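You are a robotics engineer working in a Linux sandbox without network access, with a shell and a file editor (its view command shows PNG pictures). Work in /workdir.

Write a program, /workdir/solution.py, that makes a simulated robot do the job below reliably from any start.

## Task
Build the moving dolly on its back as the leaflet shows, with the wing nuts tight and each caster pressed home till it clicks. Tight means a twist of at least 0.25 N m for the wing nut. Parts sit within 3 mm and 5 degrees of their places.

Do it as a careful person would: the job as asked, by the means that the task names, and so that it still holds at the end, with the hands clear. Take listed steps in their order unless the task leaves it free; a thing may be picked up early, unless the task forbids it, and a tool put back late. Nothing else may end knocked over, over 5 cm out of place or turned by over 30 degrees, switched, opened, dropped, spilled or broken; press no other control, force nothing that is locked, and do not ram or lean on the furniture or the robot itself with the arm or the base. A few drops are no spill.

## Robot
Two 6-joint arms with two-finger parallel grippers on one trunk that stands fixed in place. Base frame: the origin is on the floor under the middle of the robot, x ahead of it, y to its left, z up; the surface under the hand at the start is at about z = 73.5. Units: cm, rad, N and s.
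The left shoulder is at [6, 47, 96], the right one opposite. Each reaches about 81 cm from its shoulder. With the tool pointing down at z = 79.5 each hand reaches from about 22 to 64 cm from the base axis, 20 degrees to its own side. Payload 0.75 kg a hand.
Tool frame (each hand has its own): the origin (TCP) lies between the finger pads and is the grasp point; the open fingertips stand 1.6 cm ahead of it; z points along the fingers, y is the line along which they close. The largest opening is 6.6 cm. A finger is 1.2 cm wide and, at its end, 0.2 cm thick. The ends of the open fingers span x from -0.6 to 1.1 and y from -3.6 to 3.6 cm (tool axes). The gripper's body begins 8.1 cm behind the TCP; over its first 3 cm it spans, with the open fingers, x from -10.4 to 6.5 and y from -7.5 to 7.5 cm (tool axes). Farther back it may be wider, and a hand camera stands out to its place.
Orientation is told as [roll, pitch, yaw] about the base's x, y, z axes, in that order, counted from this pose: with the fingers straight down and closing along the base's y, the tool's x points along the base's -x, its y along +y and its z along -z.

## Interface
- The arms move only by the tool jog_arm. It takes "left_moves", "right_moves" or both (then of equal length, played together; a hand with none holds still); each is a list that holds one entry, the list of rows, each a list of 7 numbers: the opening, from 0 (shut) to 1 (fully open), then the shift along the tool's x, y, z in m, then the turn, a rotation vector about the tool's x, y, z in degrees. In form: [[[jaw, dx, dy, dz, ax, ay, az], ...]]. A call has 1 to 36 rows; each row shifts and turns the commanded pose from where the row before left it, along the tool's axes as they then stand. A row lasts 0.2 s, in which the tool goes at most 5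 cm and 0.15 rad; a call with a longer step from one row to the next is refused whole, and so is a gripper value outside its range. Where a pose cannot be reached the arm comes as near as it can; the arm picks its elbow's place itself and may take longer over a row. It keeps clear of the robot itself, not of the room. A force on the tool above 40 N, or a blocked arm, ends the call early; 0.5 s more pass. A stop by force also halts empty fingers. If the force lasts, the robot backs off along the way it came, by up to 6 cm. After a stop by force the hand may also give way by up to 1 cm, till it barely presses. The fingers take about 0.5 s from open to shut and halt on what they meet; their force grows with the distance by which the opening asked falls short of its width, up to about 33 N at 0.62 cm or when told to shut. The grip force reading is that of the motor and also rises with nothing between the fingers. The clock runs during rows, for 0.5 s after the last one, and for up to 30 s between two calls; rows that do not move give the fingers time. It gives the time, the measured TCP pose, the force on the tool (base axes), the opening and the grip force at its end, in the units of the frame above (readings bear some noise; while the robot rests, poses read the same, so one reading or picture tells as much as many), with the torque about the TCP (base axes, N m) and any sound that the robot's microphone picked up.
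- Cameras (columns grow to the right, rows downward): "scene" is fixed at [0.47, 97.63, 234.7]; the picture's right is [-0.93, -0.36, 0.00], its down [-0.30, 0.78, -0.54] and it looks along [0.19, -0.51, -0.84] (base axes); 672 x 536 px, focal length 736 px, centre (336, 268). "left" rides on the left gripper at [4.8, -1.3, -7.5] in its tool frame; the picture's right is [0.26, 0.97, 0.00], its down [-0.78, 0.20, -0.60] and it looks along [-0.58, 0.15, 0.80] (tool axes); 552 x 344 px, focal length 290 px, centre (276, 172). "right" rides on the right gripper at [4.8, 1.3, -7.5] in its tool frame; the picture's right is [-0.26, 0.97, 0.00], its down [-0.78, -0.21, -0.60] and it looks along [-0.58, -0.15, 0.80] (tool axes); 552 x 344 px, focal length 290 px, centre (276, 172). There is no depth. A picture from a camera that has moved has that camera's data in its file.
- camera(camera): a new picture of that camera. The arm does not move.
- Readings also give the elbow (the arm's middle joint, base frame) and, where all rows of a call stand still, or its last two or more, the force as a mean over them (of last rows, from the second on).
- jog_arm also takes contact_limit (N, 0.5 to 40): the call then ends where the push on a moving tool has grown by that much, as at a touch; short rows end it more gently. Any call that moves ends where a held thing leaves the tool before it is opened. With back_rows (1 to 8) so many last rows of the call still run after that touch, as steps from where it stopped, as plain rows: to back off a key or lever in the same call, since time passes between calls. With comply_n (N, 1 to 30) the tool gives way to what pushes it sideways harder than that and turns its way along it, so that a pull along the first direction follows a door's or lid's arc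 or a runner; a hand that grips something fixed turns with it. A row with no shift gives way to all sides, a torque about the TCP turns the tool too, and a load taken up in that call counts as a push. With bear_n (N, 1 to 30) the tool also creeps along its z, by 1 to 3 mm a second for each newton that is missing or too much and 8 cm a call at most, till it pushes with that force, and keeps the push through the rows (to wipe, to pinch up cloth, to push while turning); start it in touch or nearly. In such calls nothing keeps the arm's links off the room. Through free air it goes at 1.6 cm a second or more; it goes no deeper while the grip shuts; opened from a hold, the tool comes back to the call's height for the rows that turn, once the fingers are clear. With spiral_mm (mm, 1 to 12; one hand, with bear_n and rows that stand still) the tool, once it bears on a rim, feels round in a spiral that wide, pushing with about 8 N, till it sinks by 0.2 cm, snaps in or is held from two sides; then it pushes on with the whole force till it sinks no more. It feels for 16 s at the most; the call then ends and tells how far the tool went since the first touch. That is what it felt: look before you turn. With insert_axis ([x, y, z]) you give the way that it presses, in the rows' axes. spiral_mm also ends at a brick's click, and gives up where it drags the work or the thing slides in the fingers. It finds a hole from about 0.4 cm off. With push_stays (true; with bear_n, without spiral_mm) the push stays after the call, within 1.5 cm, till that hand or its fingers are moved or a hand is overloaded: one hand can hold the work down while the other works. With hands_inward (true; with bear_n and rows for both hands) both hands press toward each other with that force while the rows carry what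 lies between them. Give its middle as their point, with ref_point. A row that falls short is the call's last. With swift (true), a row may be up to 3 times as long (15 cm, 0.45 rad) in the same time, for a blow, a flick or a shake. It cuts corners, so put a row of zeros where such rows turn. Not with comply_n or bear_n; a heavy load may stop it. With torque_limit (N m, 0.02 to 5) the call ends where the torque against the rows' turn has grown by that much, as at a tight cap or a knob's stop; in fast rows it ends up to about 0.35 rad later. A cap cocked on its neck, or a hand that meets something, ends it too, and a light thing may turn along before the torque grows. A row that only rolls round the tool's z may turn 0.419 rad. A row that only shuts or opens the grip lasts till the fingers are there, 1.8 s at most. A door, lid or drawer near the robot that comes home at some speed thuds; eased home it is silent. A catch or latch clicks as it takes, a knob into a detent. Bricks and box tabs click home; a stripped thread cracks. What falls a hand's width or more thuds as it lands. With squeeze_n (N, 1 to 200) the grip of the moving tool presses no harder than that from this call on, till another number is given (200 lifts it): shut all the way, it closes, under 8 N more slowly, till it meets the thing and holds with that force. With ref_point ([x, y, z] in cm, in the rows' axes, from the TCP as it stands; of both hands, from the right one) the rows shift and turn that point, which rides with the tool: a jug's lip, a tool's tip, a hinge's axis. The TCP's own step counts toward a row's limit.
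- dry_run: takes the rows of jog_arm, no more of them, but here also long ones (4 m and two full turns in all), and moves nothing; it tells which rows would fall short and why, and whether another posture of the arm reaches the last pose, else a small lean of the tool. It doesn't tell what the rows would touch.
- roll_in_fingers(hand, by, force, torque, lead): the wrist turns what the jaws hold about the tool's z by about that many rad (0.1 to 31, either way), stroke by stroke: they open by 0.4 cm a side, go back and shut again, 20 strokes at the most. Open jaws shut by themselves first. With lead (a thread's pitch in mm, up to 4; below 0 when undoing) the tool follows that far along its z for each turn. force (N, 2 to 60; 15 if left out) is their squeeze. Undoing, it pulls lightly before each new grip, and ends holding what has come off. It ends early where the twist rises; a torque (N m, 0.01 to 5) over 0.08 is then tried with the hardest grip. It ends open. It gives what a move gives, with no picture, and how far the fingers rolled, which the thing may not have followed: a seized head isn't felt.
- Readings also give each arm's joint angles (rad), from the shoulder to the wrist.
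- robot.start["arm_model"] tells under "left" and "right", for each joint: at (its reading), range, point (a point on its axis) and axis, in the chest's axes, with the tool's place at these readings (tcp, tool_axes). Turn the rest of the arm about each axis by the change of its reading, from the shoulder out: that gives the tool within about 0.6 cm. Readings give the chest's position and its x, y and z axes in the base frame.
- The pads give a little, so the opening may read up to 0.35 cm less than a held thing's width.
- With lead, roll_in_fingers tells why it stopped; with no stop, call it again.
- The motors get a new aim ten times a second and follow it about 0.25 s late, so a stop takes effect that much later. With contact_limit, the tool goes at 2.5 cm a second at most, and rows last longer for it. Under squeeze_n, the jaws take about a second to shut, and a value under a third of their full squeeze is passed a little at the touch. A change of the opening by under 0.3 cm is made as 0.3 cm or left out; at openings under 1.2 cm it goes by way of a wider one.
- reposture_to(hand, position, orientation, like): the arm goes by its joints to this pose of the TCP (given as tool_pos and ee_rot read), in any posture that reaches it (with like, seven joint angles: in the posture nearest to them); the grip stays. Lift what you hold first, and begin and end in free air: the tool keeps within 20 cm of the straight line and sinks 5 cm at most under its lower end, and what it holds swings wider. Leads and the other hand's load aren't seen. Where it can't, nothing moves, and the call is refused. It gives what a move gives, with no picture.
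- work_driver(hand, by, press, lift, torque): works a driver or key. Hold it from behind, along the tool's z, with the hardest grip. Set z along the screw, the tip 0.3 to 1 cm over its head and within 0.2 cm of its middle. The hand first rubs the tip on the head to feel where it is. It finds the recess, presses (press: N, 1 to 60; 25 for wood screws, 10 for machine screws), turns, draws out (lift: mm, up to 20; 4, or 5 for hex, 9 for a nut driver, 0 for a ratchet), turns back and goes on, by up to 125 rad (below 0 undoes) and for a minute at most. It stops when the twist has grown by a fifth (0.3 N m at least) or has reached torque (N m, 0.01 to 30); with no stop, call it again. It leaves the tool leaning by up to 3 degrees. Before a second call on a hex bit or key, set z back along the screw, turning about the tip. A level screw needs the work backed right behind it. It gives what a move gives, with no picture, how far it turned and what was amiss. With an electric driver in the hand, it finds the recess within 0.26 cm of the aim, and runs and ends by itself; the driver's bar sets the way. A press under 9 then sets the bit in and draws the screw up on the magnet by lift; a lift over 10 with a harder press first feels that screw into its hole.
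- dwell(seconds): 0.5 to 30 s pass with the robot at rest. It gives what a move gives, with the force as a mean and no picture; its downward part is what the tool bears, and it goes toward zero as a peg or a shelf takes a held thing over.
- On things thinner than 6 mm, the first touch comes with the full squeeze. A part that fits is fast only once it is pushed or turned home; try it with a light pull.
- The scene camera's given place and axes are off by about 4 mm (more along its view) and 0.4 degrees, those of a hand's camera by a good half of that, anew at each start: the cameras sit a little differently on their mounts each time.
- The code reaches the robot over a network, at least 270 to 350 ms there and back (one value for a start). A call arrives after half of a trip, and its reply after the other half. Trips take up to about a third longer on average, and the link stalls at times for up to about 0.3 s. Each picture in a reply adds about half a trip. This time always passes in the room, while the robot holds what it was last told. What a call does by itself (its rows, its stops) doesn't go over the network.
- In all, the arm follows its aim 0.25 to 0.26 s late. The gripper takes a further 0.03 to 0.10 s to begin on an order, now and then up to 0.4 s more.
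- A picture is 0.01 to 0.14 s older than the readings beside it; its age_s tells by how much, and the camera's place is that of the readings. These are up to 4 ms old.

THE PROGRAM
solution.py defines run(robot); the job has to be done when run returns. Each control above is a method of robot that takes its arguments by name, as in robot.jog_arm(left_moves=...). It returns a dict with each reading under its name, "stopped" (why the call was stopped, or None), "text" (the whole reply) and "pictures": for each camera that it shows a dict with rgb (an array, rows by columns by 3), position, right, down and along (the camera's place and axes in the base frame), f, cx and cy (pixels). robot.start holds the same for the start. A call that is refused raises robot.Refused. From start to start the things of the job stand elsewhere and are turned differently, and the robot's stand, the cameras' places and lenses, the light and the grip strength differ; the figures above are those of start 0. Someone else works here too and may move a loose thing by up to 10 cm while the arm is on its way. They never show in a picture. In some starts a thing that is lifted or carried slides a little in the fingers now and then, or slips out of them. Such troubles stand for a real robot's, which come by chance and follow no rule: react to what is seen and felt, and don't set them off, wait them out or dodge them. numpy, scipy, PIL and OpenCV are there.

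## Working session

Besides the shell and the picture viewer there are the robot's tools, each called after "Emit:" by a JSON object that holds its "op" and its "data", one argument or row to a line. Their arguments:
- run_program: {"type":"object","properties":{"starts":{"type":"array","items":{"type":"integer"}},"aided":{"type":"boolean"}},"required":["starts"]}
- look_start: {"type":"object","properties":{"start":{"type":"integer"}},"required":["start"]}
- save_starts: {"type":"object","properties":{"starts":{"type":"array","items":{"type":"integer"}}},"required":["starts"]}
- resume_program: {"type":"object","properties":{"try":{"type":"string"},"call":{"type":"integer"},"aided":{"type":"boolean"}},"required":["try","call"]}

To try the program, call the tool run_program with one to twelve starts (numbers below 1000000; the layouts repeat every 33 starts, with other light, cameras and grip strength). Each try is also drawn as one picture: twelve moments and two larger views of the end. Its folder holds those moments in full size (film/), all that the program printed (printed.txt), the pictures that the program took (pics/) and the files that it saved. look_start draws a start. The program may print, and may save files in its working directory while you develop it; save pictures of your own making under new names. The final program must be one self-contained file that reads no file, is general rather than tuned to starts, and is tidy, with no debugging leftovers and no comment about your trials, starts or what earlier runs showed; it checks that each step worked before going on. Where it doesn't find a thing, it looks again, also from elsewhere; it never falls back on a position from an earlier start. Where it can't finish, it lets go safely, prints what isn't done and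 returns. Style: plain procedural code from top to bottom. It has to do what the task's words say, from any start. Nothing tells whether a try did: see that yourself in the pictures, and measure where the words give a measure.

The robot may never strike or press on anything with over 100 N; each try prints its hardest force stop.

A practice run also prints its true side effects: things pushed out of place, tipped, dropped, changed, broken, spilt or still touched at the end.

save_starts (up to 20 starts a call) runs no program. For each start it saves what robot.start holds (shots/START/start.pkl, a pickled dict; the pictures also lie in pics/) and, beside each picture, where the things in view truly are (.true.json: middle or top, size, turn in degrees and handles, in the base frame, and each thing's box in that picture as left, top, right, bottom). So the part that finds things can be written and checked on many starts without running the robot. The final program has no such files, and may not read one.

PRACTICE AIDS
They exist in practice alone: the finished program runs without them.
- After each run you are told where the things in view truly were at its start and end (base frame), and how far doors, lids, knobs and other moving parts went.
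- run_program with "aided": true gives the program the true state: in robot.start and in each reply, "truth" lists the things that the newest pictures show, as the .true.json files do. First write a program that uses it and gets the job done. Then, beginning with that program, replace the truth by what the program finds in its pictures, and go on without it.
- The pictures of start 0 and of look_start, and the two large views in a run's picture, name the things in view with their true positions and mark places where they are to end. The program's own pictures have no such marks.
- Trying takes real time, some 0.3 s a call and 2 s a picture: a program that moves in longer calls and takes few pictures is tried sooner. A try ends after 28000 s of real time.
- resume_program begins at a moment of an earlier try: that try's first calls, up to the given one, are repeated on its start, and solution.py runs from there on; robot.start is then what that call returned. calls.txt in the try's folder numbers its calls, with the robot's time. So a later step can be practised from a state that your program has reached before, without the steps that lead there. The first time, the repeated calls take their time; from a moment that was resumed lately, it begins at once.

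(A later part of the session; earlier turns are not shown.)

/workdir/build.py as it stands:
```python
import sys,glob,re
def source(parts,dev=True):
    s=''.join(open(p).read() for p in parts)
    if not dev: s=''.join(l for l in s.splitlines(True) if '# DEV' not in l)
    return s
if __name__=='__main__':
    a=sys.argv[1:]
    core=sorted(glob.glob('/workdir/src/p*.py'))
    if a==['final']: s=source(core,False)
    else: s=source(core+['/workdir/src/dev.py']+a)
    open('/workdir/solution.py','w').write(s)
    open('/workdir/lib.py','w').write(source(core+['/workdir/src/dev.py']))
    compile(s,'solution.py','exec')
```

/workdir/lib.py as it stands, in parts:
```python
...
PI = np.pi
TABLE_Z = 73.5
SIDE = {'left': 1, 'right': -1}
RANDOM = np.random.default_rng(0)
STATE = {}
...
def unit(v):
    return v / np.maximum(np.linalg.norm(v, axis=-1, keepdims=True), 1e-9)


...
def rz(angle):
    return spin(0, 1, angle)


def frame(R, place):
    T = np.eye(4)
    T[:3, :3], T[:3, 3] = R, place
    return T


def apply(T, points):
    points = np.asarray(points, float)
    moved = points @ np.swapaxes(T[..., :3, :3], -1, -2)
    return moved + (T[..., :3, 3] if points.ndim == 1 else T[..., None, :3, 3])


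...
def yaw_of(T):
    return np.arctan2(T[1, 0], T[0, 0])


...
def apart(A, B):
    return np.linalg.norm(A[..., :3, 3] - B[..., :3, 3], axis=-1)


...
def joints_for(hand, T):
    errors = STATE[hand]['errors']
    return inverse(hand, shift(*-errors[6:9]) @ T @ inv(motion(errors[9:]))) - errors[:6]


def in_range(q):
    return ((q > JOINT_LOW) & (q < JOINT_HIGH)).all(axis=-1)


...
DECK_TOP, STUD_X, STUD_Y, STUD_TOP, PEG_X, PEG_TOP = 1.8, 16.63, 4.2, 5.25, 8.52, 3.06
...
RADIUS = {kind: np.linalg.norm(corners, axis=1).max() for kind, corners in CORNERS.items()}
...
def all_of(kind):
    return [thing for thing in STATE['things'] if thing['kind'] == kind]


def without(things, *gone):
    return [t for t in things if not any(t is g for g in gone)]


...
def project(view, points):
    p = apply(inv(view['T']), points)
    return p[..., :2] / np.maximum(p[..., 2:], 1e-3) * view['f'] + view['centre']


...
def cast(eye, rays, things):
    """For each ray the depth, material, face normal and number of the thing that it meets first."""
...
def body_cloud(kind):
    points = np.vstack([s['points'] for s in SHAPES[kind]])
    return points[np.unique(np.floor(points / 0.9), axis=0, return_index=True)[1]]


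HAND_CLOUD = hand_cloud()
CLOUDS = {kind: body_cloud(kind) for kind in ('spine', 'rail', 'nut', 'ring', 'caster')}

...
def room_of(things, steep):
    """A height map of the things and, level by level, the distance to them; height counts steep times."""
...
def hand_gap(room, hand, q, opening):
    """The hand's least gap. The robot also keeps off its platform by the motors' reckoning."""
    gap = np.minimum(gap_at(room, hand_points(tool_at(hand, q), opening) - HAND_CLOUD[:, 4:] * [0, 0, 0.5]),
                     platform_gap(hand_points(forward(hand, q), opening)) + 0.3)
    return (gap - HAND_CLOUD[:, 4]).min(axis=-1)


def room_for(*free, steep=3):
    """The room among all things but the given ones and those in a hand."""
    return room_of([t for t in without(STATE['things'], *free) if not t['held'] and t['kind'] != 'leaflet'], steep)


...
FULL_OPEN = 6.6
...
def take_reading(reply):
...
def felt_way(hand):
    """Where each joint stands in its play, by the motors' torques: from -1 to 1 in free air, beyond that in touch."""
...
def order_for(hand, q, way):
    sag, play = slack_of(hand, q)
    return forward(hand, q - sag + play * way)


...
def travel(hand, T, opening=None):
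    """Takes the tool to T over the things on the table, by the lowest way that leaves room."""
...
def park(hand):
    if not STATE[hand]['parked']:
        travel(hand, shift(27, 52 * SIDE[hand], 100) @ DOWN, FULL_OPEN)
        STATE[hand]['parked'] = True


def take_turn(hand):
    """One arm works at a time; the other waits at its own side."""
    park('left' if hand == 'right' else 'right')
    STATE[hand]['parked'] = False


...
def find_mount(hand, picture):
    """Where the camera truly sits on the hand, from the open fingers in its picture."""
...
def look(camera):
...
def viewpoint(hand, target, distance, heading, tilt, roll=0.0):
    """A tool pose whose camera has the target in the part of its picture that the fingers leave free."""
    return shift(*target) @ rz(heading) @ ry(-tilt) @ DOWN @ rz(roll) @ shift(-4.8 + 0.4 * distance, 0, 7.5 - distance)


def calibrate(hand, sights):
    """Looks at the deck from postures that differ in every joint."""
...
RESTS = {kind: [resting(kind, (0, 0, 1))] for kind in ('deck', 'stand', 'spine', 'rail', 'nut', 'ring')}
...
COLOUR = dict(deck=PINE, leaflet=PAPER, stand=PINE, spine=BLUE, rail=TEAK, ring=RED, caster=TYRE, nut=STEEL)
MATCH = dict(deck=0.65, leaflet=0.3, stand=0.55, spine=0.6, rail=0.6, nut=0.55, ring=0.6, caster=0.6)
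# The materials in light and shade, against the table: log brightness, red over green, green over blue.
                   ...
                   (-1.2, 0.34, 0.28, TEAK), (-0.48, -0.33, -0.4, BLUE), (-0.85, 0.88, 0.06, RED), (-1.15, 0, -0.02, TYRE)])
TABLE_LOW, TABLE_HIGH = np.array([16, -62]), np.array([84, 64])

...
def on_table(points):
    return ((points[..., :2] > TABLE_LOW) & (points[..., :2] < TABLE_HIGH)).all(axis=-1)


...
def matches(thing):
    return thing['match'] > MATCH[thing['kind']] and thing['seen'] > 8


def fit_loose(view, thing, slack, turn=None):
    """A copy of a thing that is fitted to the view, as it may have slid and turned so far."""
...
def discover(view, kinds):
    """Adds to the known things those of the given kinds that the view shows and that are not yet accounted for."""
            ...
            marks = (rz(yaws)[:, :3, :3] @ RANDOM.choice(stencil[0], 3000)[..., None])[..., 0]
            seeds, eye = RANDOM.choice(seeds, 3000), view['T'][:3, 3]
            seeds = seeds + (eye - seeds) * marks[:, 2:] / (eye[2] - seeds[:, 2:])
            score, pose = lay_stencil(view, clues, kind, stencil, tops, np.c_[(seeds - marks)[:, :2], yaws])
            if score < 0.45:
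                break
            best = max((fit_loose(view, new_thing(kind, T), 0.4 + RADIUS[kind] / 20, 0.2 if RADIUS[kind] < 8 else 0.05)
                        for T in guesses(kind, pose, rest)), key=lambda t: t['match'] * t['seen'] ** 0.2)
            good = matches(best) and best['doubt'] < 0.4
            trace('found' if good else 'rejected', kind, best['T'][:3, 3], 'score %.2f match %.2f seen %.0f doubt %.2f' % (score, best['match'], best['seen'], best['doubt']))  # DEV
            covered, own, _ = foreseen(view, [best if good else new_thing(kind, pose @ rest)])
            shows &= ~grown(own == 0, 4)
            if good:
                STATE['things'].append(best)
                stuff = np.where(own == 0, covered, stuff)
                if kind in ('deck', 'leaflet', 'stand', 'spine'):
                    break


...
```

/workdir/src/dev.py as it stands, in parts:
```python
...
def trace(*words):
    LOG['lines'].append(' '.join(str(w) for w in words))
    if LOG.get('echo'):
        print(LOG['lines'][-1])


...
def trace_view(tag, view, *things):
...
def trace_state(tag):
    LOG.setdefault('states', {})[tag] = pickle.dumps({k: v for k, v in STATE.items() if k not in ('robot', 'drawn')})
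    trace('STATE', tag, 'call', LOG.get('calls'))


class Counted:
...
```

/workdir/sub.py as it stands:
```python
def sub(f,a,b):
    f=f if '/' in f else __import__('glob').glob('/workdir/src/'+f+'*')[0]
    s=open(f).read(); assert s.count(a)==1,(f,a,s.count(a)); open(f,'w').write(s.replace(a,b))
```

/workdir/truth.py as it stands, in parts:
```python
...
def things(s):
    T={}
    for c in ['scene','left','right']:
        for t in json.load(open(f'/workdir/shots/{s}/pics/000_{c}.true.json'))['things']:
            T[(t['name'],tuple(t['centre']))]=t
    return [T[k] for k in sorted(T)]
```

```bash
cd /workdir && cat src/dev.py src/xlib.py src/x7.py mock.py t_c.py t_plan.py truth.py mont.py; cat bundle.py | head -40
```

```text
import pickle, os, time
LOG = dict(lines=[], views=[], n=0)
np.set_printoptions(precision=2, suppress=True, linewidth=200)


def trace(*words):
    LOG['lines'].append(' '.join(str(w) for w in words))
    if LOG.get('echo'):
        print(LOG['lines'][-1])


def trace_reply(hand, reply, q, felt):
    arm = STATE[hand]
    off = tool_of(hand)[:3, 3] - tool_at(hand, q)[:3, 3]
    extra = [l.split('; the commanded')[0][:110] for l in reply['text'].split('\n') if not l.startswith(('time', 'stops so far', 'left_', 'right_', 'chest', 'left joints', 'right joints'))]
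    LOG.setdefault('raw', []).append(dict(hand=hand, expected=q, q=arm['q'], F=arm['force'], M=arm['torque'], way=arm['way'], felt=felt, held=(held_by(hand) or {}).get('kind'), t=reply['time'], stopped=reply['stopped']))
    f = lambda v, n=2: '[' + ' '.join('%.*f' % (n, x) for x in v) + ']'
    trace('  ', hand[0] + '%.0f' % reply['time'], f(tool_of(hand)[:3, 3]), 'off' + f(off), 'w%.2f/%.0f' % (arm['width'], arm['grasp']), 'F' + f(arm['force'], 0), 'Mz%.2f' % arm['torque'][2], f(felt[1:3], 1), ' | '.join(extra))


def trace_view(tag, view, *things):
    LOG['n'] += 1
    im = cv2.resize(view['rgb'], None, fx=1.5, fy=1.5, interpolation=cv2.INTER_CUBIC)
    d = STATE.pop('drawn', None)
    if d:
        for p, g in zip(d['pixels'], d['good']):
            cv2.circle(im, tuple(np.round(((p + .5) * 1.5 - .5) * 16).astype(int)), 14, (0, 255, 0) if g else (255, 0, 255), -1, cv2.LINE_AA, 4)
    words = ' '.join('%s %.2f/%.0f' % (t['kind'], t.get('match', 0), t.get('seen', 0)) for t in things)
    cv2.putText(im, '%d %s' % (LOG['n'], tag), (4, 18), 0, 0.6, (255, 255, 0), 2)
    trace('view', LOG['n'], tag, words)
    if not LOG.get('nosave'):
        cv2.imwrite('f%03d.jpg' % LOG['n'], im[..., ::-1], [cv2.IMWRITE_JPEG_QUALITY, 88])
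        LOG['views'].append(dict(n=LOG['n'], tag=tag, view={k: v for k, v in view.items() if k not in ('rgb', 'image')},
                                 png=cv2.imencode('.png', view['rgb'])[1], things=[dict(t) for t in STATE['things']], used=[dict(t) for t in things]))


def trace_save():
    open('trace.txt', 'w').write('\n'.join(LOG['lines']) + '\n')
    pickle.dump(dict(views=LOG['views'], states=LOG.get('states'), raw=LOG.get('raw')), open('trace.pkl', 'wb'))


def trace_state(tag):
    LOG.setdefault('states', {})[tag] = pickle.dumps({k: v for k, v in STATE.items() if k not in ('robot', 'drawn')})
    trace('STATE', tag, 'call', LOG.get('calls'))


class Counted:
    def __init__(self, robot):
        self.robot = robot

    def __getattr__(self, name):
        item = getattr(self.robot, name)
        if name in ('start', 'Refused'):
            return item

        def call(**kw):
            reply = item(**kw)
            LOG['calls'] = LOG.get('calls', 0) + 1
            return reply
        return call


def resume(robot, run, tag):
    STATE.update(pickle.loads(pickle.load(open('/workdir/runs/%s/trace.pkl' % run, 'rb'))['states'][tag]), robot=Counted(robot))
    take_reading(robot.start)
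    for hand in SIDE:
        STATE[hand].update(way=felt_way(hand), order=order_for(hand, STATE[hand]['q'], felt_way(hand)))


KIND_OF = {'dolly deck': 'deck', 'dolly spine': 'spine', 'dolly rail': 'rail', 'wing nut': 'nut', 'bumper ring': 'ring', 'stem caster': 'caster', 'caster stand': 'stand'}


def truth_things(truth):
    out = []
    for t in truth:
        kind = KIND_OF[t['name']]
        yaw = np.radians(t['yaw'])
        T = flat_at(*t['centre'][:2], yaw) @ shift(z={'spine': 0.8, 'ring': 0.7}.get(kind, 0))
        if kind == 'caster':
            T = shift(*t['centre']) @ rz(yaw) @ rx(np.radians(t['tilt'])) @ shift(-1.05, 0, -1.7)
        if not any(o['kind'] == kind and apart(o['T'], T) < 1 for o in out):
            out.append(new_thing(kind, T))
    return out


def begin(robot):
    STATE.update(robot=Counted(robot), things=[])
    for hand in SIDE:
        STATE[hand] = dict(errors=np.zeros(15), opening=FULL_OPEN, parked=False)
    take_reading(robot.start)
    for hand in SIDE:
        arm = STATE[hand]
        arm.update(way=felt_way(hand), order=order_for(hand, arm['q'], felt_way(hand)), mount=find_mount(hand, robot.start['pictures'][hand]))
    th = truth_things(robot.start['truth'])
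    STATE.update(things=th, deck=[t for t in th if t['kind'] == 'deck'][0])
    STATE['leaflet'] = flat_at(STATE['deck']['T'][0, 3] + 18, STATE['deck']['T'][1, 3] + 2, 0)
    sights = []
    for hand in ('right', 'left'):
        calibrate(hand, sights)
    trace('deck', STATE['deck']['T'][:3, 3], np.degrees(yaw_of(STATE['deck']['T'])))
    trace_state('calibrated')


def bring(kind, seat):
    loose = [t for t in STATE['things'] if t['kind'] == kind and t['seat'] is None]
    for leg in range(5):
        ways = ways_on(room_for(), kind, seat)
        plans = [best_grasp(t, ways) for t in loose]
        k = np.argmin([p[0] for p in plans])
        (cost, hand, g, alike), thing = plans[k], loose[k]
        h = list(SIDE).index(hand)
        trace('PLAN', kind, thing['T'][:3, 3], hand, g, round(cost, 1), 'lean %.0f' % np.degrees(PI - lean_of(thing['T'] @ alike @ GRASPS[kind]['T'][g])))
        assert cost < 1e3
        if not take(thing, hand, g, alike):
            trace('take failed')
            if not thing['held']:
                continue
        if ways['straight'][h, g] <= ways['onward'][h, g]:
            return hand, thing, line_up(hand, seat)
        set_down(hand, ways['places'][ways['by_place'][h, :, g].argmin()] @ ALIKE[kind])
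        loose = [thing]


def where(tag, thing, seat):
    trace(tag, off_seat(thing, seat).round(3).tolist())


def truth_near(hand, thing):
    r = STATE['robot'].camera(camera=hand)
    trace('      truth', [(t['name'][-4:], t['centre'], t['yaw'], t['tilt']) for t in r['truth'] if KIND_OF.get(t['name']) == thing['kind'] and np.linalg.norm(np.array(t['centre'][:2]) - thing['T'][:2, 3]) < 3 or t['name'] == 'dolly deck'])


def centre_over(hand, seat):
    T = tool_of(hand)
    stud = (STATE['deck']['T'] @ seat)[:3, 3]
    return shift(*stud[:2], stud[2] + 1.35 + 1.59) @ rz(yaw_of(T @ DOWN)) @ DOWN


def wrench(hand, nut, seat):
    for stroke in range(24):
        if stroke % 3 == 0 or off_seat(nut, seat)[2] < 0.25:
            sight_nut(hand, nut, seat)
            truth_near(hand, nut)
            if np.linalg.norm((tool_of(hand) - centre_over(hand, seat))[:3, 3]) > 0.25:
                settle(hand, centre_over(hand, seat), across=0.15, height=0.2, tries=2)
                ease(hand)
        roll(hand, roll_to_wings(hand, nut, WRENCH_SLACK), opening=WRENCH_WIDE)
        slow = off_seat(nut, seat)[2] < 0.17
        q = STATE[hand]['q'][5]
        r = roll(hand, min(PI + WRENCH_SLACK, 2.95 + SIDE[hand] * q), 0.115 if slow else 0.4, opening=WRENCH_NARROW, torque_limit=0.15, touching=True)
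        nut['T'] = shift(*nut['T'][:2, 3], nut['T'][2, 3] - 0.055) @ rz(yaw_of(tool_of(hand) @ rz(-WRENCH_LEAD)))
        trace('turned', round(STATE[hand]['q'][5] - q, 3))
        if r['stopped']:
            trace_state('snug')
            for k in range(14):
                roll(hand, 0.04, touching=True)
                trace('q', round(STATE[hand]['q'][5] - q, 3))
                if k % 3 == 0:
                    truth_near(hand, nut)
                if abs(STATE[hand]['torque'][2]) > 0.65:
                    break
            sight_nut(hand, nut, seat)
            truth_near(hand, nut)
            break
    roll(hand, -0.3, touching=True)
    work_jaws(hand, WRENCH_WIDE)
    glide(hand, shift(z=3) @ tool_of(hand))


def run(robot):
    try:
        if robot.start['time'] > 1:
            resume(robot, '016_start3', 'nut0')
            for t in STATE['things']:
                if t['seat'] is not None:
                    t['seat'] = shift(z=0.19 if t['kind'] == 'nut' else 0.06) @ t['seat']
                    t['T'] = STATE['deck']['T'] @ t['seat']
            kinds = ('ring', 'caster')
        else:
            begin(robot)
            kinds = ('spine', 'rail', 'ring', 'caster')
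        for kind in kinds:
            for n, seat0 in enumerate(seats_of(kind)):
                hand, thing, seat = bring(kind, seat0)
                trace_state('%s%d lined' % (kind, n))
                for attempt in range(3):
                    if lower_in(hand, seat) < max(ENTRY[kind] - 1.2, 0.7):
                        break
                    trace('RETRY')
                    glide(hand, over_seat(thing, seat, ENTRY[kind] + 2)[0])
                    seat = line_up(hand, seat0)
                if kind == 'caster':
                    trace_state('caster%d in' % n)
                    refit_grip(hand, look(hand))
                    truth_near(hand, thing)
                    for k in range(8):
                        r = shove(hand, np.array([0, 0, -0.4]), 0.2, touching=True)
                        where('press', thing, seat)
                        if pressing(hand) > 27 or 'click' in r['text']:
                            break
                    refit_grip(hand, look(hand))
                    truth_near(hand, thing)
                    ease(hand)
                let_go(hand, WIDTH[kind] + 1.0)
                inspect(hand, thing, seat)
                truth_near(hand, thing)
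                where('RESULT', thing, seat)
                if abs(off_seat(thing, seat)[:3]).max() > 0.5 and kind != 'caster':
                    return
                thing.update(seat=seat, T=STATE['deck']['T'] @ seat)
                trace_state('%s%d' % (kind, n))
    finally:
        trace_save()
"""A crude stand-in for the robot: perfect joints, ray-cast pictures, things stick to shut fingers."""
import sys,runpy,pickle,os
import numpy as np, cv2
import lib as L
from scipy.spatial.transform import Rotation
from truth import things
class Robot:
    class Refused(Exception): pass
    def __init__(s,start):
        s.start=pickle.load(open(f'/workdir/shots/{start}/start.pkl','rb')); s.start['truth']=things(start)
        s.things=L.truth_things(things(start)); s.t=0; s.calls=0; s.pics=0
        s.T={h:L.frame(Rotation.from_euler('xyz',s.start[h+'_ee_rot']).as_matrix(),s.start[h+'_tool_pos'])@L.DOWN for h in L.SIDE}
        s.w={h:6.6 for h in L.SIDE}; s.C=dict(s.T); s.scene=dict(s.start['pictures']['scene'])
        s.start['pictures']={h:s.camera(h)['pictures'][h] for h in s.start['pictures']}
    def reply(s):
        r=dict(time=s.t,stopped=None,text='')
        for h in L.SIDE:
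            r.update({h+'_tool_pos':s.T[h][:3,3].round(2).tolist(),h+'_ee_rot':Rotation.from_matrix((s.T[h]@L.DOWN)[:3,:3]).as_euler('xyz').round(3).tolist(),h+'_width':s.w[h],h+'_force':[0,0,0],h+'_wrist_torque':[0,0,0],h+'_grasp_force':30*any(t['held']==h for t in s.things)})
        return r
    def jog_arm(s,left_moves=None,right_moves=None,**kw):
        s.calls+=1
        for h,m in (('left',left_moves),('right',right_moves)):
            if not m: continue
            assert 1<=len(m[0])<=36
            for row in m[0]:
                six=np.r_[np.array(row[1:4])*100,np.radians(row[4:])]
                assert 0<=row[0]<=1 and np.linalg.norm(six[:3])<=5 and (np.linalg.norm(six[3:])<=.15 or (abs(six[:5]).max()<1e-9 and abs(six[5])<=.419)),row
                s.C[h]=s.C[h]@L.motion(six); s.t+=.2; qc=L.inverse(h,s.C[h]); s.T[h]=L.forward(h,L.inverse(h,s.T[h]).clip(qc-L.PLAY*1.2,qc+L.PLAY*1.2))
                held=[t for t in s.things if t['held']==h]
                if held and row[0]*6.6>L.WIDTH[held[0]['kind']]: held[0]['held']=None; held=[]
                if not held and row[0]*6.6<s.w[h]:
                    for t in s.things:
                        if t['kind'] in L.WIDTH and row[0]*6.6<L.WIDTH[t['kind']]<s.w[h] and L.depth_in(t['kind'],L.apply(L.inv(t['T'])@s.T[h],[(.3,y*L.WIDTH[t['kind']],1.14) for y in (-.4,.4)])).min()>-.1:
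                            t.update(held=h,grip=L.inv(s.T[h])@t['T']); held=[t]; break
                s.w[h]=L.WIDTH[held[0]['kind']]-.1 if held else row[0]*6.6
                for t in held: t['T']=s.T[h]@t['grip']
        s.t+=.8
        return s.reply()
    def camera(s,camera):
        s.pics+=1
        if camera=='scene': p=dict(s.scene); shape=(536,672); extra=[]
        else:
            T=s.T[camera]@L.told_mount(camera); shape=(344,552); extra=L.fingers_at(s.T[camera],s.w[camera])
            p=dict(position=T[:3,3],right=T[:3,0],down=T[:3,1],along=T[:3,2],f=290.3,cx=276,cy=172)
        p['rgb']=np.zeros(shape+(3,),np.uint8); v=L.view_of(p)
        px=np.stack(np.meshgrid(np.arange(shape[1]),np.arange(shape[0])),-1).reshape(-1,2)
        d,stuff,face,_=L.cast(v['T'][:3,3],L.rays_of(v,px),s.things+extra)
        t=L.TINT[stuff]; face[stuff==0]=[0,0,1]
        g=t[:,0]-(t[:,1]-t[:,2])/3+np.log(.7+.3*face[:,2].clip(0)+.1*face[:,0])
        im=185*np.exp(np.c_[g+t[:,1],g,g-t[:,2]]).reshape(shape+(3,))
        p['rgb']=(cv2.GaussianBlur(im,(0,0),.6)+np.random.normal(0,1.5,im.shape)).clip(0,255).astype(np.uint8)
        return dict(pictures={camera:p},truth=[])
if __name__=='__main__':
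    os.makedirs('/tmp/mock',exist_ok=True); os.system('rm -f /tmp/mock/*'); os.chdir('/tmp/mock')
    r=Robot(int(sys.argv[1])); runpy.run_path('/workdir/solution.py')['run'](r); print('calls',r.calls,'pics',r.pics,'time',r.t)
from bundle import *
from truth import things
import time
def draw(view,th,scale=1.5):
    im=cv2.resize(view['rgb'],None,fx=scale,fy=scale,interpolation=cv2.INTER_CUBIC)
    for t in th:
        if t['kind'] in L.COLOUR:
            e=edges(view,[t],th,2)
            for p in (e['pixels'] if e else []): cv2.circle(im,tuple(np.round(((p+.5)*scale-.5)*16).astype(int)),12,(0,255,0) if t['kind']!='nut' else (255,0,255),-1,cv2.LINE_AA,4)
    return im[...,::-1]
if __name__=='__main__':
  for s in map(int,sys.argv[1:]):
    st=pickle.load(open(f'shots/{s}/start.pkl','rb'))
    L.STATE.update(things=[],white={},left={},right={}); take_reading(st)
    view=dict(view_of(st['pictures']['scene']),camera='scene',robot=robot_in_view('scene'))
    L.LOG['lines']=[]; t0=time.time()
    discover(view,('deck','leaflet'))
    tr=[t for t in things(s) if 'deck' in t['name']][0]
    print(s,'%.1fs'%(time.time()-t0),tr['centre'][:2],'|'.join(L.LOG['lines']))
    cv2.imwrite(f'v/s{s}.png',draw(view,L.STATE['things'],1))
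from lib import *
from truth import things
import sys
print({k:len(g['T']) for k,g in GRASPS.items()})
for s in map(int,sys.argv[1:]):
    th=truth_things(things(s))
    STATE.update(things=th,deck=[t for t in th if t['kind']=='deck'][0])
    for h in SIDE: STATE[h]=dict(errors=np.zeros(15))
    STATE['leaflet']=flat_at(STATE['deck']['T'][0,3]+20,STATE['deck']['T'][1,3]+2,0)
    t0=time.time(); out=[]
    for kind in WIDTH:
        for seat in seats_of(kind):
            loose=[t for t in th if t['kind']==kind and t['seat'] is None]
            if not loose: continue
            word=''
            for leg in range(4):
                ways=ways_on(room_for(),kind,seat)
                plans=[best_grasp(t,ways) for t in loose]; k=np.argmin([p[0] for p in plans]); cost,hand,g,al=plans[k]; t=loose[k]; h=list(SIDE).index(hand)
                if not np.isfinite(cost): word+='FAIL%s'%t['T'][:2,3].round(); t.update(T=STATE['deck']['T']@seat,seat=seat); break
                word+=hand[0]+('%.0f'%cost if leg==0 else '')
                if ways['straight'][h,g]<=ways['onward'][h,g]: t.update(T=STATE['deck']['T']@seat,seat=seat); break
                t['T']=ways['places'][ways['by_place'][h,:,g].argmin()]; loose=[t]
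            out.append(word)
        out.append('|')
    print(s,' '.join(out),'%.0fs'%(time.time()-t0),flush=True)
import json,pickle
def things(s):
    T={}
    for c in ['scene','left','right']:
        for t in json.load(open(f'/workdir/shots/{s}/pics/000_{c}.true.json'))['things']:
            T[(t['name'],tuple(t['centre']))]=t
    return [T[k] for k in sorted(T)]
import sys,glob
from PIL import Image, ImageDraw
def mont(files,out,cols=3,scale=1.0,crop=None):
    ims=[Image.open(f).convert('RGB') for f in files]
    if crop: ims=[i.crop(crop) for i in ims]
    ims=[i.resize((int(i.width*scale),int(i.height*scale)),Image.LANCZOS) for i in ims]
    w=max(i.width for i in ims);h=max(i.height for i in ims)
    W=Image.new('RGB',(w*cols,h*((len(ims)+cols-1)//cols)))
    for k,i in enumerate(ims):
        ImageDraw.Draw(i).text((3,3),files[k].split('/')[-1],fill=(255,255,0))
        W.paste(i,((k%cols)*w,(k//cols)*h))
    W.save(out)
if __name__=='__main__':
    mont(sys.argv[4:],sys.argv[1],int(sys.argv[2]),float(sys.argv[3]))
"""Refines shape numbers over saved views; each thing's pose in each view is free."""
import pickle,glob,sys
import numpy as np, cv2
import lib as L
from lib import *
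from scipy.spatial import cKDTree
L.LOG['nosave']=True
def load(runs):
    out=[]
    for r in runs:
        for f in sorted(glob.glob(f'runs/{r}*/trace.pkl')):
            for v in pickle.load(open(f,'rb'))['views']:
                if 'png' not in v: continue
                rgb=cv2.imdecode(v['png'],1)
                v['view'].update(rgb=rgb,image=cv2.GaussianBlur(rgb.astype(np.float32),(0,0),0.6)); v['run']=f.split('/')[1]; v['view'].setdefault('robot',v['view'].get('fingers'))
                out.append(v)
    return out
def setshape(kind,shape):
    L.SHAPES[kind]=shape; L.CORNERS[kind]=np.vstack([s['corners'] for s in shape]); L.RADIUS[kind]=np.linalg.norm(L.CORNERS[kind],axis=1).max()
def refine(kind,maker,P,views,rounds=3,least=0.6,fixed=()):
    items=[]
    for v in views:
        for t in v['used']:
            if t['kind']==kind and t.get('match',0)>least and t.get('seen',0)>25:
                own=min([o for o in v['things'] if o['kind']==kind],key=lambda o:apart(o['T'],t['T']))
                items.append((v,dict(t),[o for o in v['things'] if o is not own and o['T'] is not None]))
    print(kind,len(items),'views')
    names=[k for k in P if k not in fixed]
    for it in range(rounds):
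        base=maker(**P); var=[maker(**{**P,k:P[k]+1e-5}) for k in names]
        H=np.eye(len(names))/0.3**2; g=np.zeros(len(names)); rs=[]; ms=[]
        for v,t,others in items:
            setshape(kind,base); view=v['view']
            fit([view],[t],others,[([t],t['T'],[.3,.3,.3,.03,.03,.03])],(6,4,2.5))
            e=edges(view,[t],others,4)
            if e is None: continue
            eye=view['T'][:3,3]; full=outline(t,eye)[0]; idx=cKDTree(full).query(e['points'])[1]
            cols=[]
            for s in var:
                L.SHAPES[kind]=s; f2=outline(t,eye)[0]
```

View /workdir/start0/pics/000_scene.png

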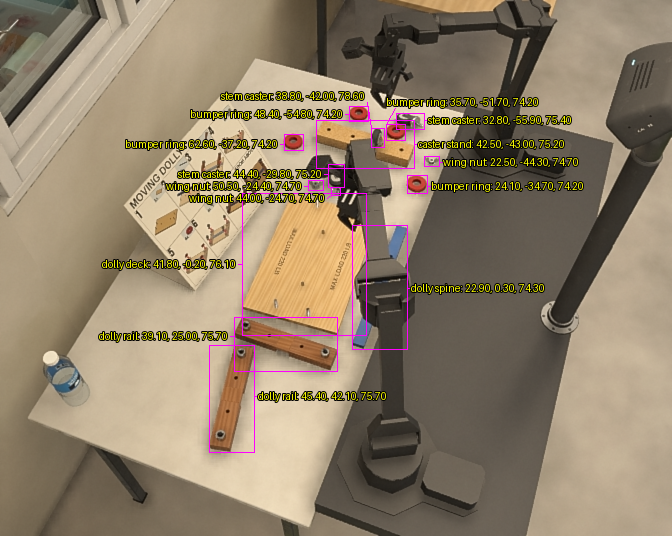

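```bash
cd /workdir && python3 -c "
from truth import things
import collections
for s in range(33):
    T=things(s); d=collections.defaultdict(list)
    for t in T: d[t['name'].split()[-1]].append('(%.0f,%.0f)'%tuple(t['centre'][:2]))
    print(s,' '.join(k[:2]+''.join(sorted(set(v))) for k,v in d.items() if k in ('nut','ring','caster','stand','rail')))
" | head -14; ls runs | tail -12
```

```text
0 ri(24,-35)(36,-52)(48,-55)(63,-37) st(42,-43) ra(39,25)(45,42) ca(33,-56)(39,-42)(40,-34)(44,-30) nu(22,-44)(44,-25)(50,-24)
1 ri(24,-23)(36,-30)(45,-29)(66,-23) ra(35,51)(38,32) ca(29,-50)(30,-43)(53,-50)(69,-35) nu(34,-19)(40,-22)(47,-21)(54,-26)
2 ri(24,-34)(38,-33)(51,-34)(65,-26) ra(37,24)(49,42) ca(25,-50)(40,-53)(53,-50)(68,-36) nu(32,-24)(40,-24)(46,-24)(57,-27)
3 ri(43,-29)(52,-29)(61,-50)(63,-25) st(48,-38) ra(47,30)(54,50) ca(30,-47)(41,-44)(53,-20)(59,-37) nu(29,-22)(54,-48)(72,-34)
4 ri(29,-24)(37,-44)(45,-20)(54,-20) ra(42,37)(47,46) ca(26,-35)(37,-27)(54,-32)(61,-40) nu(25,-15)(33,-15)(48,-42)(65,-29)
5 ri(24,-23)(34,-29)(56,-49)(64,-20) ra(34,42)(42,30) ca(26,-49)(42,-50)(46,-43)(63,-36) nu(41,-22)(43,-31)(47,-22)(53,-28)
6 ri(28,-23)(37,-22)(45,-16)(60,-23) ra(40,39)(50,53) ca(28,-37)(43,-43)(51,-31)(57,-42) nu(23,-12)(35,-14)(55,-16)(67,-33)
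7 ri(26,-25)(28,-34)(49,-33)(71,-30) st(39,-42) ra(37,25)(45,45) ca(29,-55)(40,-50)(42,-41)(48,-51) nu(41,-24)(47,-25)(59,-37)(63,-21)
8 ri(25,-34)(34,-34)(43,-32)(66,-36) st(42,-43) ra(38,24)(41,36) ca(28,-52)(40,-51)(55,-36)(56,-53) nu(29,-25)(43,-25)(58,-27)
9 ri(42,-29)(43,-47)(51,-30)(52,-46) ra(36,32)(56,45) ca(31,-37)(31,-49)(62,-28)(66,-39) nu(24,-30)(31,-22)(39,-18)(59,-19)
10 ri(25,-28)(52,-28)(55,-49)(74,-32) ra(37,48)(51,34) ca(28,-38)(28,-47)(37,-27)(54,-37) nu(25,-18)(38,-21)(38,-49)(61,-28)
11 ri(24,-29)(54,-28)(64,-26)(67,-46) ra(43,29)(53,45) ca(37,-21)(38,-30)(38,-48)(69,-36) nu(23,-21)(45,-22)(48,-31)(55,-21)
12 ri(33,-30)(42,-30)(57,-29)(73,-37) ra(45,34)(46,44) ca(36,-48)(42,-21)(50,-28)(54,-47) nu(26,-19)(56,-20)(66,-29)(74,-29)
13 ri(23,-25)(39,-30)(47,-30)(55,-27) ra(34,29)(56,41) ca(27,-46)(39,-43)(46,-47)(56,-50) nu(36,-22)(46,-22)(68,-36)(71,-26)
010_start12
010_start22
011_start0
011_start12
012_start12
013_start14
013_start3
014_start3
015_start12
016_start12
016_start3
017_start3
```

```bash
cd /workdir && grep -h -i "heard" runs/017_start3/trace.txt | head -5 | cut -c1-220; grep -n "press \[" runs/017_start3/trace.txt | head -12; python3 - <<'E'
from sub import sub
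sub('p6b',"MATCH = dict(deck=0.65, leaflet=0.3, stand=0.55,","MATCH = dict(deck=0.65, leaflet=0.6, stand=0.55,")
sub('p6b',"good = matches(best) and best['doubt'] < 0.4","good = matches(best) and best['doubt'] < (2.5 if kind == 'leaflet' else 0.4)")
sub('p6b',"""    for kind in kinds:
        colour = COLOUR[kind]
""","""    for kind in kinds:
        if kind in ONE_OF_A_KIND and all_of(kind):
            continue
        colour = COLOUR[kind]
""")
sub('p6b',"""                if kind in ('deck', 'leaflet', 'stand', 'spine'):
                    break
""","""                if kind in ONE_OF_A_KIND:
                    break


def loose(kind=None):
    return [t for t in without(STATE['things'], STATE['deck']) if t['seat'] is None and not t['held'] and kind in (None, t['kind'])]


def forget(thing):
    STATE['things'] = without(STATE['things'], thing)


def in_picture(view, points, margin):
    pixels = project(view, points)
    return ((pixels > margin) & (pixels < np.array(view['image'].shape[1::-1]) - margin)).all(axis=-1)


def share_in_view(view, thing):
    points, eye = apply(thing['T'], CLOUDS[thing['kind']]), view['T'][:3, 3]
    depth = cast(eye, unit(points - eye), view['robot'] + without(STATE['things'], thing))[0]
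    return (in_picture(view, points, 3) & (depth > np.linalg.norm(points - eye, axis=1) - 0.4)).mean()


def levelled(thing):
    \"\"\"A thing's pose without the small errors in tilt and height that lying on a level top rules out.\"\"\"
    T = thing['T']
    for rest in RESTS[thing['kind']]:
        for top in (TABLE_Z, TABLE_Z + DECK_TOP):
            if rest[2, :3] @ T[2, :3] > 0.997 and abs(T[2, 3] - rest[2, 3] - top) < 0.5:
                return frame(rz(yaw_of(T @ inv(rest)))[:3, :3] @ rest[:3, :3], [T[0, 3], T[1, 3], top + rest[2, 3]])
    return T


def take_in(view):
    \"\"\"Brings what is known of the loose things up to date with a view.\"\"\"
    for thing in sorted(loose(), key=lambda t: apart(t['T'], view['T'])):
        share = share_in_view(view, thing)
        if share > 0.2 and apart(thing['T'], view['T']) < 45 + RADIUS[thing['kind']]:
            trial = fit_loose(view, dict(thing, T=levelled(thing)), 1.5 if thing['kind'] == 'leaflet' else 0.6)
            trace('refit', thing['kind'], trial['T'][:3, 3], 'by %.2f share %.2f match %.2f seen %.0f doubt %.2f' % (apart(trial['T'], thing['T']), share, trial['match'], trial['seen'], trial['doubt']))  # DEV
            if matches(trial) and trial['doubt'] < 0.3:
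                thing['T'] = trial['T']
            elif not matches(trial) and share > (0.7 if RADIUS[thing['kind']] < 8 else 0.4) and thing['kind'] != 'leaflet':
                trace('FORGET', thing['kind'], thing['T'][:3, 3])  # DEV
                forget(thing)
    trace_look('take_in', view)  # DEV
    discover(view, ('leaflet', 'stand', 'spine', 'rail', 'ring', 'caster', 'nut'))


def patch(x0, x1, y0, y1):
    \"\"\"A grid of points on the table.\"\"\"
    x, y = np.meshgrid(np.arange(max(x0, 19), min(x1, 78), 2.5), np.arange(max(y0, -60), min(y1, 62), 2.5))
    return np.c_[x.ravel(), y.ravel(), np.full(x.size, TABLE_Z + 1)]


def lookouts(hand, points):
    \"\"\"Poses high over the things, and which of the points the hand's camera sees well from each.\"\"\"
    targets = RANDOM.choice(points, 700)
    outward = np.arctan2(targets[:, 1] - 47 * SIDE[hand], targets[:, 0] - 6)
    poses = np.array([viewpoint(hand, target, distance, heading + turn, tilt, roll) for target, heading, (distance, turn, tilt, roll) in
                      zip(targets, outward, RANDOM.uniform([22, -1.9, -0.3, -0.6], [33, 1.9, 0.6, 0.6], (700, 4)))])
    q = joints_for(hand, poses)
    poses = poses[in_range(q) & (q[:, 2] > 0.55) & (poses[:, 2, 3] > 88) & (hand_gap(room_for(steep=1), hand, q, FULL_OPEN) > 3.5)]
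    local = apply(inv(poses @ STATE[hand]['mount']), points)
    across, down = local[..., 0] / local[..., 2], local[..., 1] / local[..., 2]
    height, far = (poses @ STATE[hand]['mount'])[:, 2, 3:] - TABLE_Z, np.linalg.norm(local, axis=2)
    return poses, (local[..., 2] > 0) & (abs(across) < 0.8) & (down > -0.48) & (down < -0.02) & (far < 42) & (far < 1.45 * height)


def survey(hand, points, enough=lambda: False):
    \"\"\"Looks over points of the table, as far as the hand gets to see them, or till enough is found.\"\"\"
    take_turn(hand)
    poses, sees = lookouts(hand, points)
    unseen = sees.any(axis=0)
    while unseen.sum() > 0.03 * len(points) and not enough():
        k = np.argmax((sees & unseen).sum(axis=1) / (3 + abs(joints_for(hand, poses) - STATE[hand]['q']).max(axis=1)))
        travel(hand, poses[k], FULL_OPEN)
        take_in(look(hand))
        unseen &= ~sees[k]


def find_deck():
    \"\"\"Finds the deck with the scene camera or else with a hand's, and names its ends from right to left.\"\"\"
    for hand in SIDE:
        park(hand)
    discover(look('scene'), ('deck', 'leaflet'))
    for hand, y in (('right', -12), ('left', 18), ('right', 0), ('left', 6)):
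        if not all_of('deck'):
            take_turn(hand)
            travel(hand, viewpoint(hand, (38, y, TABLE_Z), 36, -0.7 * SIDE[hand], 0.1), FULL_OPEN)
            discover(look(hand), ('deck', 'leaflet'))
    for deck in all_of('deck'):
        STATE['deck'] = dict(deck, T=deck['T'] @ rz(PI * (yaw_of(deck['T']) > 0)))
        STATE['things'] = [STATE['deck']] + without(STATE['things'], deck)
    return bool(all_of('deck'))
""")
sub('p6b',"TABLE_LOW, TABLE_HIGH =","ONE_OF_A_KIND = ('deck', 'leaflet', 'stand', 'spine')\nTABLE_LOW, TABLE_HIGH =")
sub('p4',"CLOUDS = {kind: body_cloud(kind) for kind in ('spine', 'rail', 'nut', 'ring', 'caster')}","CLOUDS = {kind: body_cloud(kind) for kind in ('deck', 'leaflet', 'stand', 'spine', 'rail', 'nut', 'ring', 'caster')}")
sub('src/dev.py',"def trace_save():","""def trace_look(tag, view):
    STATE.pop('drawn', None)
    trace_view(tag, view)


def trace_save():""")
open('src/xlib.py','w').write('''

def wake(robot):
    STATE.update(robot=Counted(robot), things=[], white={})
    for hand in SIDE:
        STATE[hand] = dict(errors=np.zeros(15), opening=FULL_OPEN, parked=False)
    take_reading(robot.start)
    for hand in SIDE:
        arm = STATE[hand]
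        arm.update(way=felt_way(hand), order=order_for(hand, arm['q'], felt_way(hand)), mount=find_mount(hand, robot.start['pictures'][hand]))


def begin(robot):
    wake(robot)
    assert find_deck()
    trace_look('scene', look('scene'))
    trace('deck', STATE['deck']['T'][:3, 3], np.degrees(yaw_of(STATE['deck']['T'])))
    sights = []
    for hand, points in (('right', patch(0, 99, -99, 0)), ('left', patch(0, 99, 0, 99))):
        calibrate(hand, sights)
        survey(hand, points)
    trace('deck', STATE['deck']['T'][:3, 3], np.degrees(yaw_of(STATE['deck']['T'])))
    trace_state('surveyed')
    print({k: len(all_of(k)) for k in COLOUR})
''')
open('src/x8.py','w').write('''

def run(robot):
    try:
        begin(robot)
    finally:
        trace_save()
''')
E
python3 build.py src/xlib.py src/x8.py && time python3 mock.py 3 && grep -v "^   \|^errors\|^travel\|view.*sight" /tmp/mock/trace.txt | cut -c1-150 | head -70
```

```text
   r671 [56.74 -12.21 83.35] off[0.38 0.36 1.82] w4.64/29 F[-14 -9 17] Mz-0.09 [2.3 2.1] heard: snap
   r722 [36.47 -15.07 83.55] off[-0.10 -0.14 1.02] w4.90/30 F[-13 -13 21] Mz-0.16 [2.4 1.0] heard: snap
   l823 [56.35 20.26 83.40] off[0.24 0.08 1.73] w4.82/30 F[-16 8 22] Mz0.07 [2.4 1.7] heard: snap
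350:press [-0.174, -0.002, 0.593, -0.001, 0.013, -0.005]
352:press [-0.196, -0.019, 0.544, -0.002, 0.014, -0.004]
354:press [-0.221, -0.099, 0.517, -0.006, 0.016, -0.007]
356:press [-0.218, -0.299, 0.472, -0.018, 0.016, -0.012]
358:press [-0.238, -0.317, 0.464, -0.019, 0.018, -0.013]
360:press [-0.237, -0.357, 0.455, -0.023, 0.018, -0.015]
362:press [-0.244, -0.476, 0.318, -0.029, 0.018, -0.016]
364:press [-0.203, -0.734, -0.534, -0.031, 0.024, -0.006]
435:press [-0.157, 0.071, 0.482, 0.011, 0.002, -0.013]
437:press [-0.168, 0.054, 0.457, 0.005, 0.003, -0.013]
439:press [-0.143, 0.051, 0.342, -0.004, 0.002, -0.011]
441:press [-0.15, 0.037, 0.341, -0.006, 0.0, -0.009]
{'deck': 1, 'leaflet': 0, 'stand': 1, 'spine': 1, 'rail': 2, 'ring': 4, 'caster': 3, 'nut': 3}
calls 40 pics 42 time 134.2000000000007
mount left [np.float64(1.0), np.float64(0.98)]
mount right [np.float64(0.98), np.float64(1.0)]
found deck [46.96  2.97 73.51] score 1.13 match 0.96 seen 153 doubt 0.22
view 1 scene 
deck [46.96  2.97 73.51] -90.06913856631087
view 10 take_in 
rejected stand [ 54.88 -38.    73.49] score 0.47 match 0.46 seen 98 doubt 0.07
found ring [ 63.22 -24.61  74.18] score 1.50 match 0.98 seen 67 doubt 0.09
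found ring [ 60.93 -49.61  74.18] score 1.50 match 0.98 seen 61 doubt 0.13
found ring [ 51.79 -29.2   74.19] score 0.83 match 0.83 seen 20 doubt 0.07
rejected caster [ 58.86 -35.39  75.45] score 0.89 match 0.31 seen 154 doubt 0.15
found caster [ 50.6  -19.82  75.45] score 0.86 match 0.85 seen 70 doubt 0.20
rejected caster [ 60.75 -36.37  75.47] score 0.47 match 0.35 seen 145 doubt 0.14
found nut [ 54.19 -47.99  73.5 ] score 1.45 match 0.96 seen 58 doubt 0.09
found nut [ 72.24 -33.91  73.53] score 1.26 match 0.91 seen 61 doubt 0.14
rejected nut [ 59.27 -38.31  73.52] score 0.99 match 0.35 seen 58 doubt 0.12
rejected nut [ 61.59 -37.68  73.5 ] score 0.91 match 0.31 seen 60 doubt 0.14
rejected nut [ 62.46 -40.21  73.52] score 0.62 match 0.42 seen 60 doubt 0.12
rejected nut [ 64.45 -41.66  73.5 ] score 0.73 match 0.30 seen 58 doubt 0.15
rejected nut [ 64.88 -38.34  73.5 ] score 0.54 match 0.24 seen 51 doubt 0.16
rejected nut [ 58.03 -35.1   73.52] score 0.50 match 0.39 seen 59 doubt 0.11
refit ring [ 51.76 -29.23  74.2 ] by 0.04 share 0.45 match 0.97 seen 10 doubt 0.20
refit caster [ 50.49 -19.92  75.44] by 0.15 share 1.00 match 0.40 seen 24 doubt 0.25
FORGET caster [ 50.6  -19.82  75.45]
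refit nut [ 54.21 -48.    73.51] by 0.02 share 1.00 match 0.91 seen 52 doubt 0.12
view 11 take_in 
found stand [ 47.5  -38.01  73.51] score 1.23 match 0.96 seen 167 doubt 0.06
rejected rail [51.75 43.37 73.49] score 0.84 match 0.18 seen 118 doubt 0.35
found rail [47.1  30.31 73.54] score 0.73 match 0.96 seen 185 doubt 0.24
found ring [ 42.92 -28.9   74.18] score 1.50 match 0.97 seen 68 doubt 0.08
found caster [ 43.2  -44.65  75.4 ] score 0.70 match 0.90 seen 95 doubt 0.11
found caster [ 50.8  -19.53  75.37] score 0.76 match 0.93 seen 158 doubt 0.16
found nut [ 28.77 -22.11  73.51] score 1.47 match 0.95 seen 60 doubt 0.06
rejected nut [52.61 48.26 73.5 ] score 0.93 match 0.24 seen 47 doubt 0.44
rejected nut [ 61.37 -39.07  73.51] score 0.68 match 0.00 seen 0 doubt inf
rejected nut [49.31 47.88 73.54] score 0.47 match 0.31 seen 63 doubt 0.35
rejected nut [56.55 41.42 73.53] score 0.47 match 0.35 seen 58 doubt 0.33
refit caster [ 43.21 -44.66  75.4 ] by 0.02 share 0.65 match 0.97 seen 52 doubt 0.35
refit stand [ 47.51 -38.01  73.5 ] by 0.02 share 0.51 match 0.99 seen 26 doubt 0.29
refit nut [ 28.78 -22.07  73.51] by 0.04 share 1.00 match 0.89 seen 47 doubt 0.12
refit ring [ 42.92 -28.88  74.18] by 0.01 share 1.00 match 0.00 seen 0 doubt inf
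FORGET ring [ 42.92 -28.9   74.18]
refit ring [ 51.81 -29.2   74.19] by 0.05 share 1.00 match 0.00 seen 0 doubt inf
FORGET ring [ 51.76 -29.23  74.2 ]
refit caster [ 50.78 -19.55  75.36] by 0.04 share 0.96 match 0.89 seen 84 doubt 0.22
view 12 take_in 
found spine [28.17  3.66 74.31] score 0.46 match 0.70 seen 59 doubt 0.28
found ring [ 42.91 -28.89  74.19] score 1.50 match 0.98 seen 64 doubt 0.13
found ring [ 51.8  -29.19  74.2 ] score 1.50 match 0.98 seen 62 doubt 0.16
found caster [ 30.59 -49.27  75.36] score 1.11 match 0.88 seen 144 doubt 0.05
rejected nut [ 29.97 -14.25  73.52] score 0.54 match 0.24 seen 35 doubt 0.22
refit spine [28.17  3.66 74.3 ] by 0.01 share 0.86 match 0.59 seen 9 doubt 0.75
FORGET spine [28.17  3.66 74.31]
view 13 take_in 
found spine [27.99  5.44 74.28] score 1.29 match 1.00 seen 203 doubt 0.07
found rail [53.83 50.07 73.5 ] score 0.92 match 0.94 seen 238 doubt 0.32
refit nut [ 54.19 -47.99  73.51] by 0.02 share 1.00 match 0.96 seen 51 doubt 0.05
refit ring [ 60.93 -49.58  74.19] by 0.03 share 1.00 match 0.98 seen 44 doubt 0.07
refit nut [ 72.26 -33.9   73.51] by 0.03 share 1.00 match 0.82 seen 8 doubt 0.32
FORGET nut [ 72.24 -33.91  73.53]
view 14 take_in 
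found nut [ 72.29 -33.89  73.5 ] score 1.38 match 0.94 seen 56 doubt 0.09
refit nut [ 28.76 -22.08  73.51] by 0.02 share 1.00 match 0.85 seen 25 doubt 0.09
refit ring [ 42.91 -28.85  74.2 ] by 0.04 share 1.00 match 0.89 seen 19 doubt 0.11
refit ring [ 51.81 -29.19  74.2 ] by 0.01 share 0.86 match 0.00 seen 0 doubt inf
FORGET ring [ 51.8  -29.19  74.2 ]
refit stand [ 47.48 -38.01  73.5 ] by 0.03 share 1.00 match 1.00 seen 40 doubt 0.18
refit caster [ 43.17 -44.67  75.41] by 0.04 share 0.74 match 0.94 seen 95 doubt 0.15
refit caster [ 30.63 -49.24  75.33] by 0.06 share 0.79 match 0.86 seen 80 doubt 0.23
view 15 take_in 
real	0m35.302s
user	0m56.568s
sys	0m1.150s
```

```bash
cd /workdir && python3 - <<'E'
from sub import sub
sub('p6b',"""            trial = fit_loose(view, dict(thing, T=levelled(thing)), 1.5 if thing['kind'] == 'leaflet' else 0.6)
""","""            thing['T'] = levelled(thing)
            trial = fit_loose(view, thing, 1.5 if thing['kind'] == 'leaflet' else 0.6)
""")
sub('p6b',"""            seeds = points[shows & ~hidden & on_table(points)]
""","""            seeds = points[shows & ~hidden & on_table(points) & (near | (kind in ('deck', 'leaflet')))]
""")
sub('p6b',"""    tops = room_of([t for""","""    near = np.linalg.norm(points - view['T'][:3, 3], axis=2) < 50
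    tops = room_of([t for""")
E
python3 build.py src/xlib.py src/x8.py && time python3 mock.py 3 && grep  "FORGET\|^found" /tmp/mock/trace.txt | cut -c1-150 | head -70
```

```text
{'deck': 1, 'leaflet': 0, 'stand': 1, 'spine': 1, 'rail': 2, 'ring': 4, 'caster': 4, 'nut': 3}
calls 42 pics 44 time 139.00000000000048
found deck [46.97  2.97 73.51] score 1.14 match 0.97 seen 153 doubt 0.22
found ring [ 63.21 -24.6   74.18] score 1.50 match 0.97 seen 66 doubt 0.11
found ring [ 60.92 -49.62  74.19] score 1.50 match 0.98 seen 61 doubt 0.15
found ring [ 51.78 -29.2   74.19] score 0.80 match 0.82 seen 18 doubt 0.09
found caster [ 50.56 -19.87  75.45] score 0.85 match 0.85 seen 69 doubt 0.30
found nut [ 54.19 -47.99  73.5 ] score 1.45 match 0.96 seen 58 doubt 0.09
found nut [ 72.25 -33.91  73.53] score 1.25 match 0.90 seen 61 doubt 0.14
found stand [ 47.49 -38.01  73.51] score 1.24 match 0.96 seen 167 doubt 0.06
found ring [ 42.92 -28.9   74.18] score 1.50 match 0.97 seen 67 doubt 0.09
found caster [ 43.19 -44.65  75.41] score 0.73 match 0.89 seen 94 doubt 0.11
found nut [ 28.77 -22.11  73.51] score 1.47 match 0.94 seen 60 doubt 0.06
found spine [28.17  3.66 74.31] score 0.45 match 0.70 seen 59 doubt 0.28
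found caster [ 30.58 -49.27  75.36] score 1.11 match 0.89 seen 143 doubt 0.05
found caster [ 58.69 -38.15  76.78] score 0.93 match 0.94 seen 156 doubt 0.15
found rail [47.19 30.42 73.48] score 1.07 match 0.98 seen 264 doubt 0.09
found rail [53.83 50.11 73.48] score 1.07 match 0.99 seen 241 doubt 0.06
real	0m28.438s
user	0m46.034s
sys	0m1.218s
```

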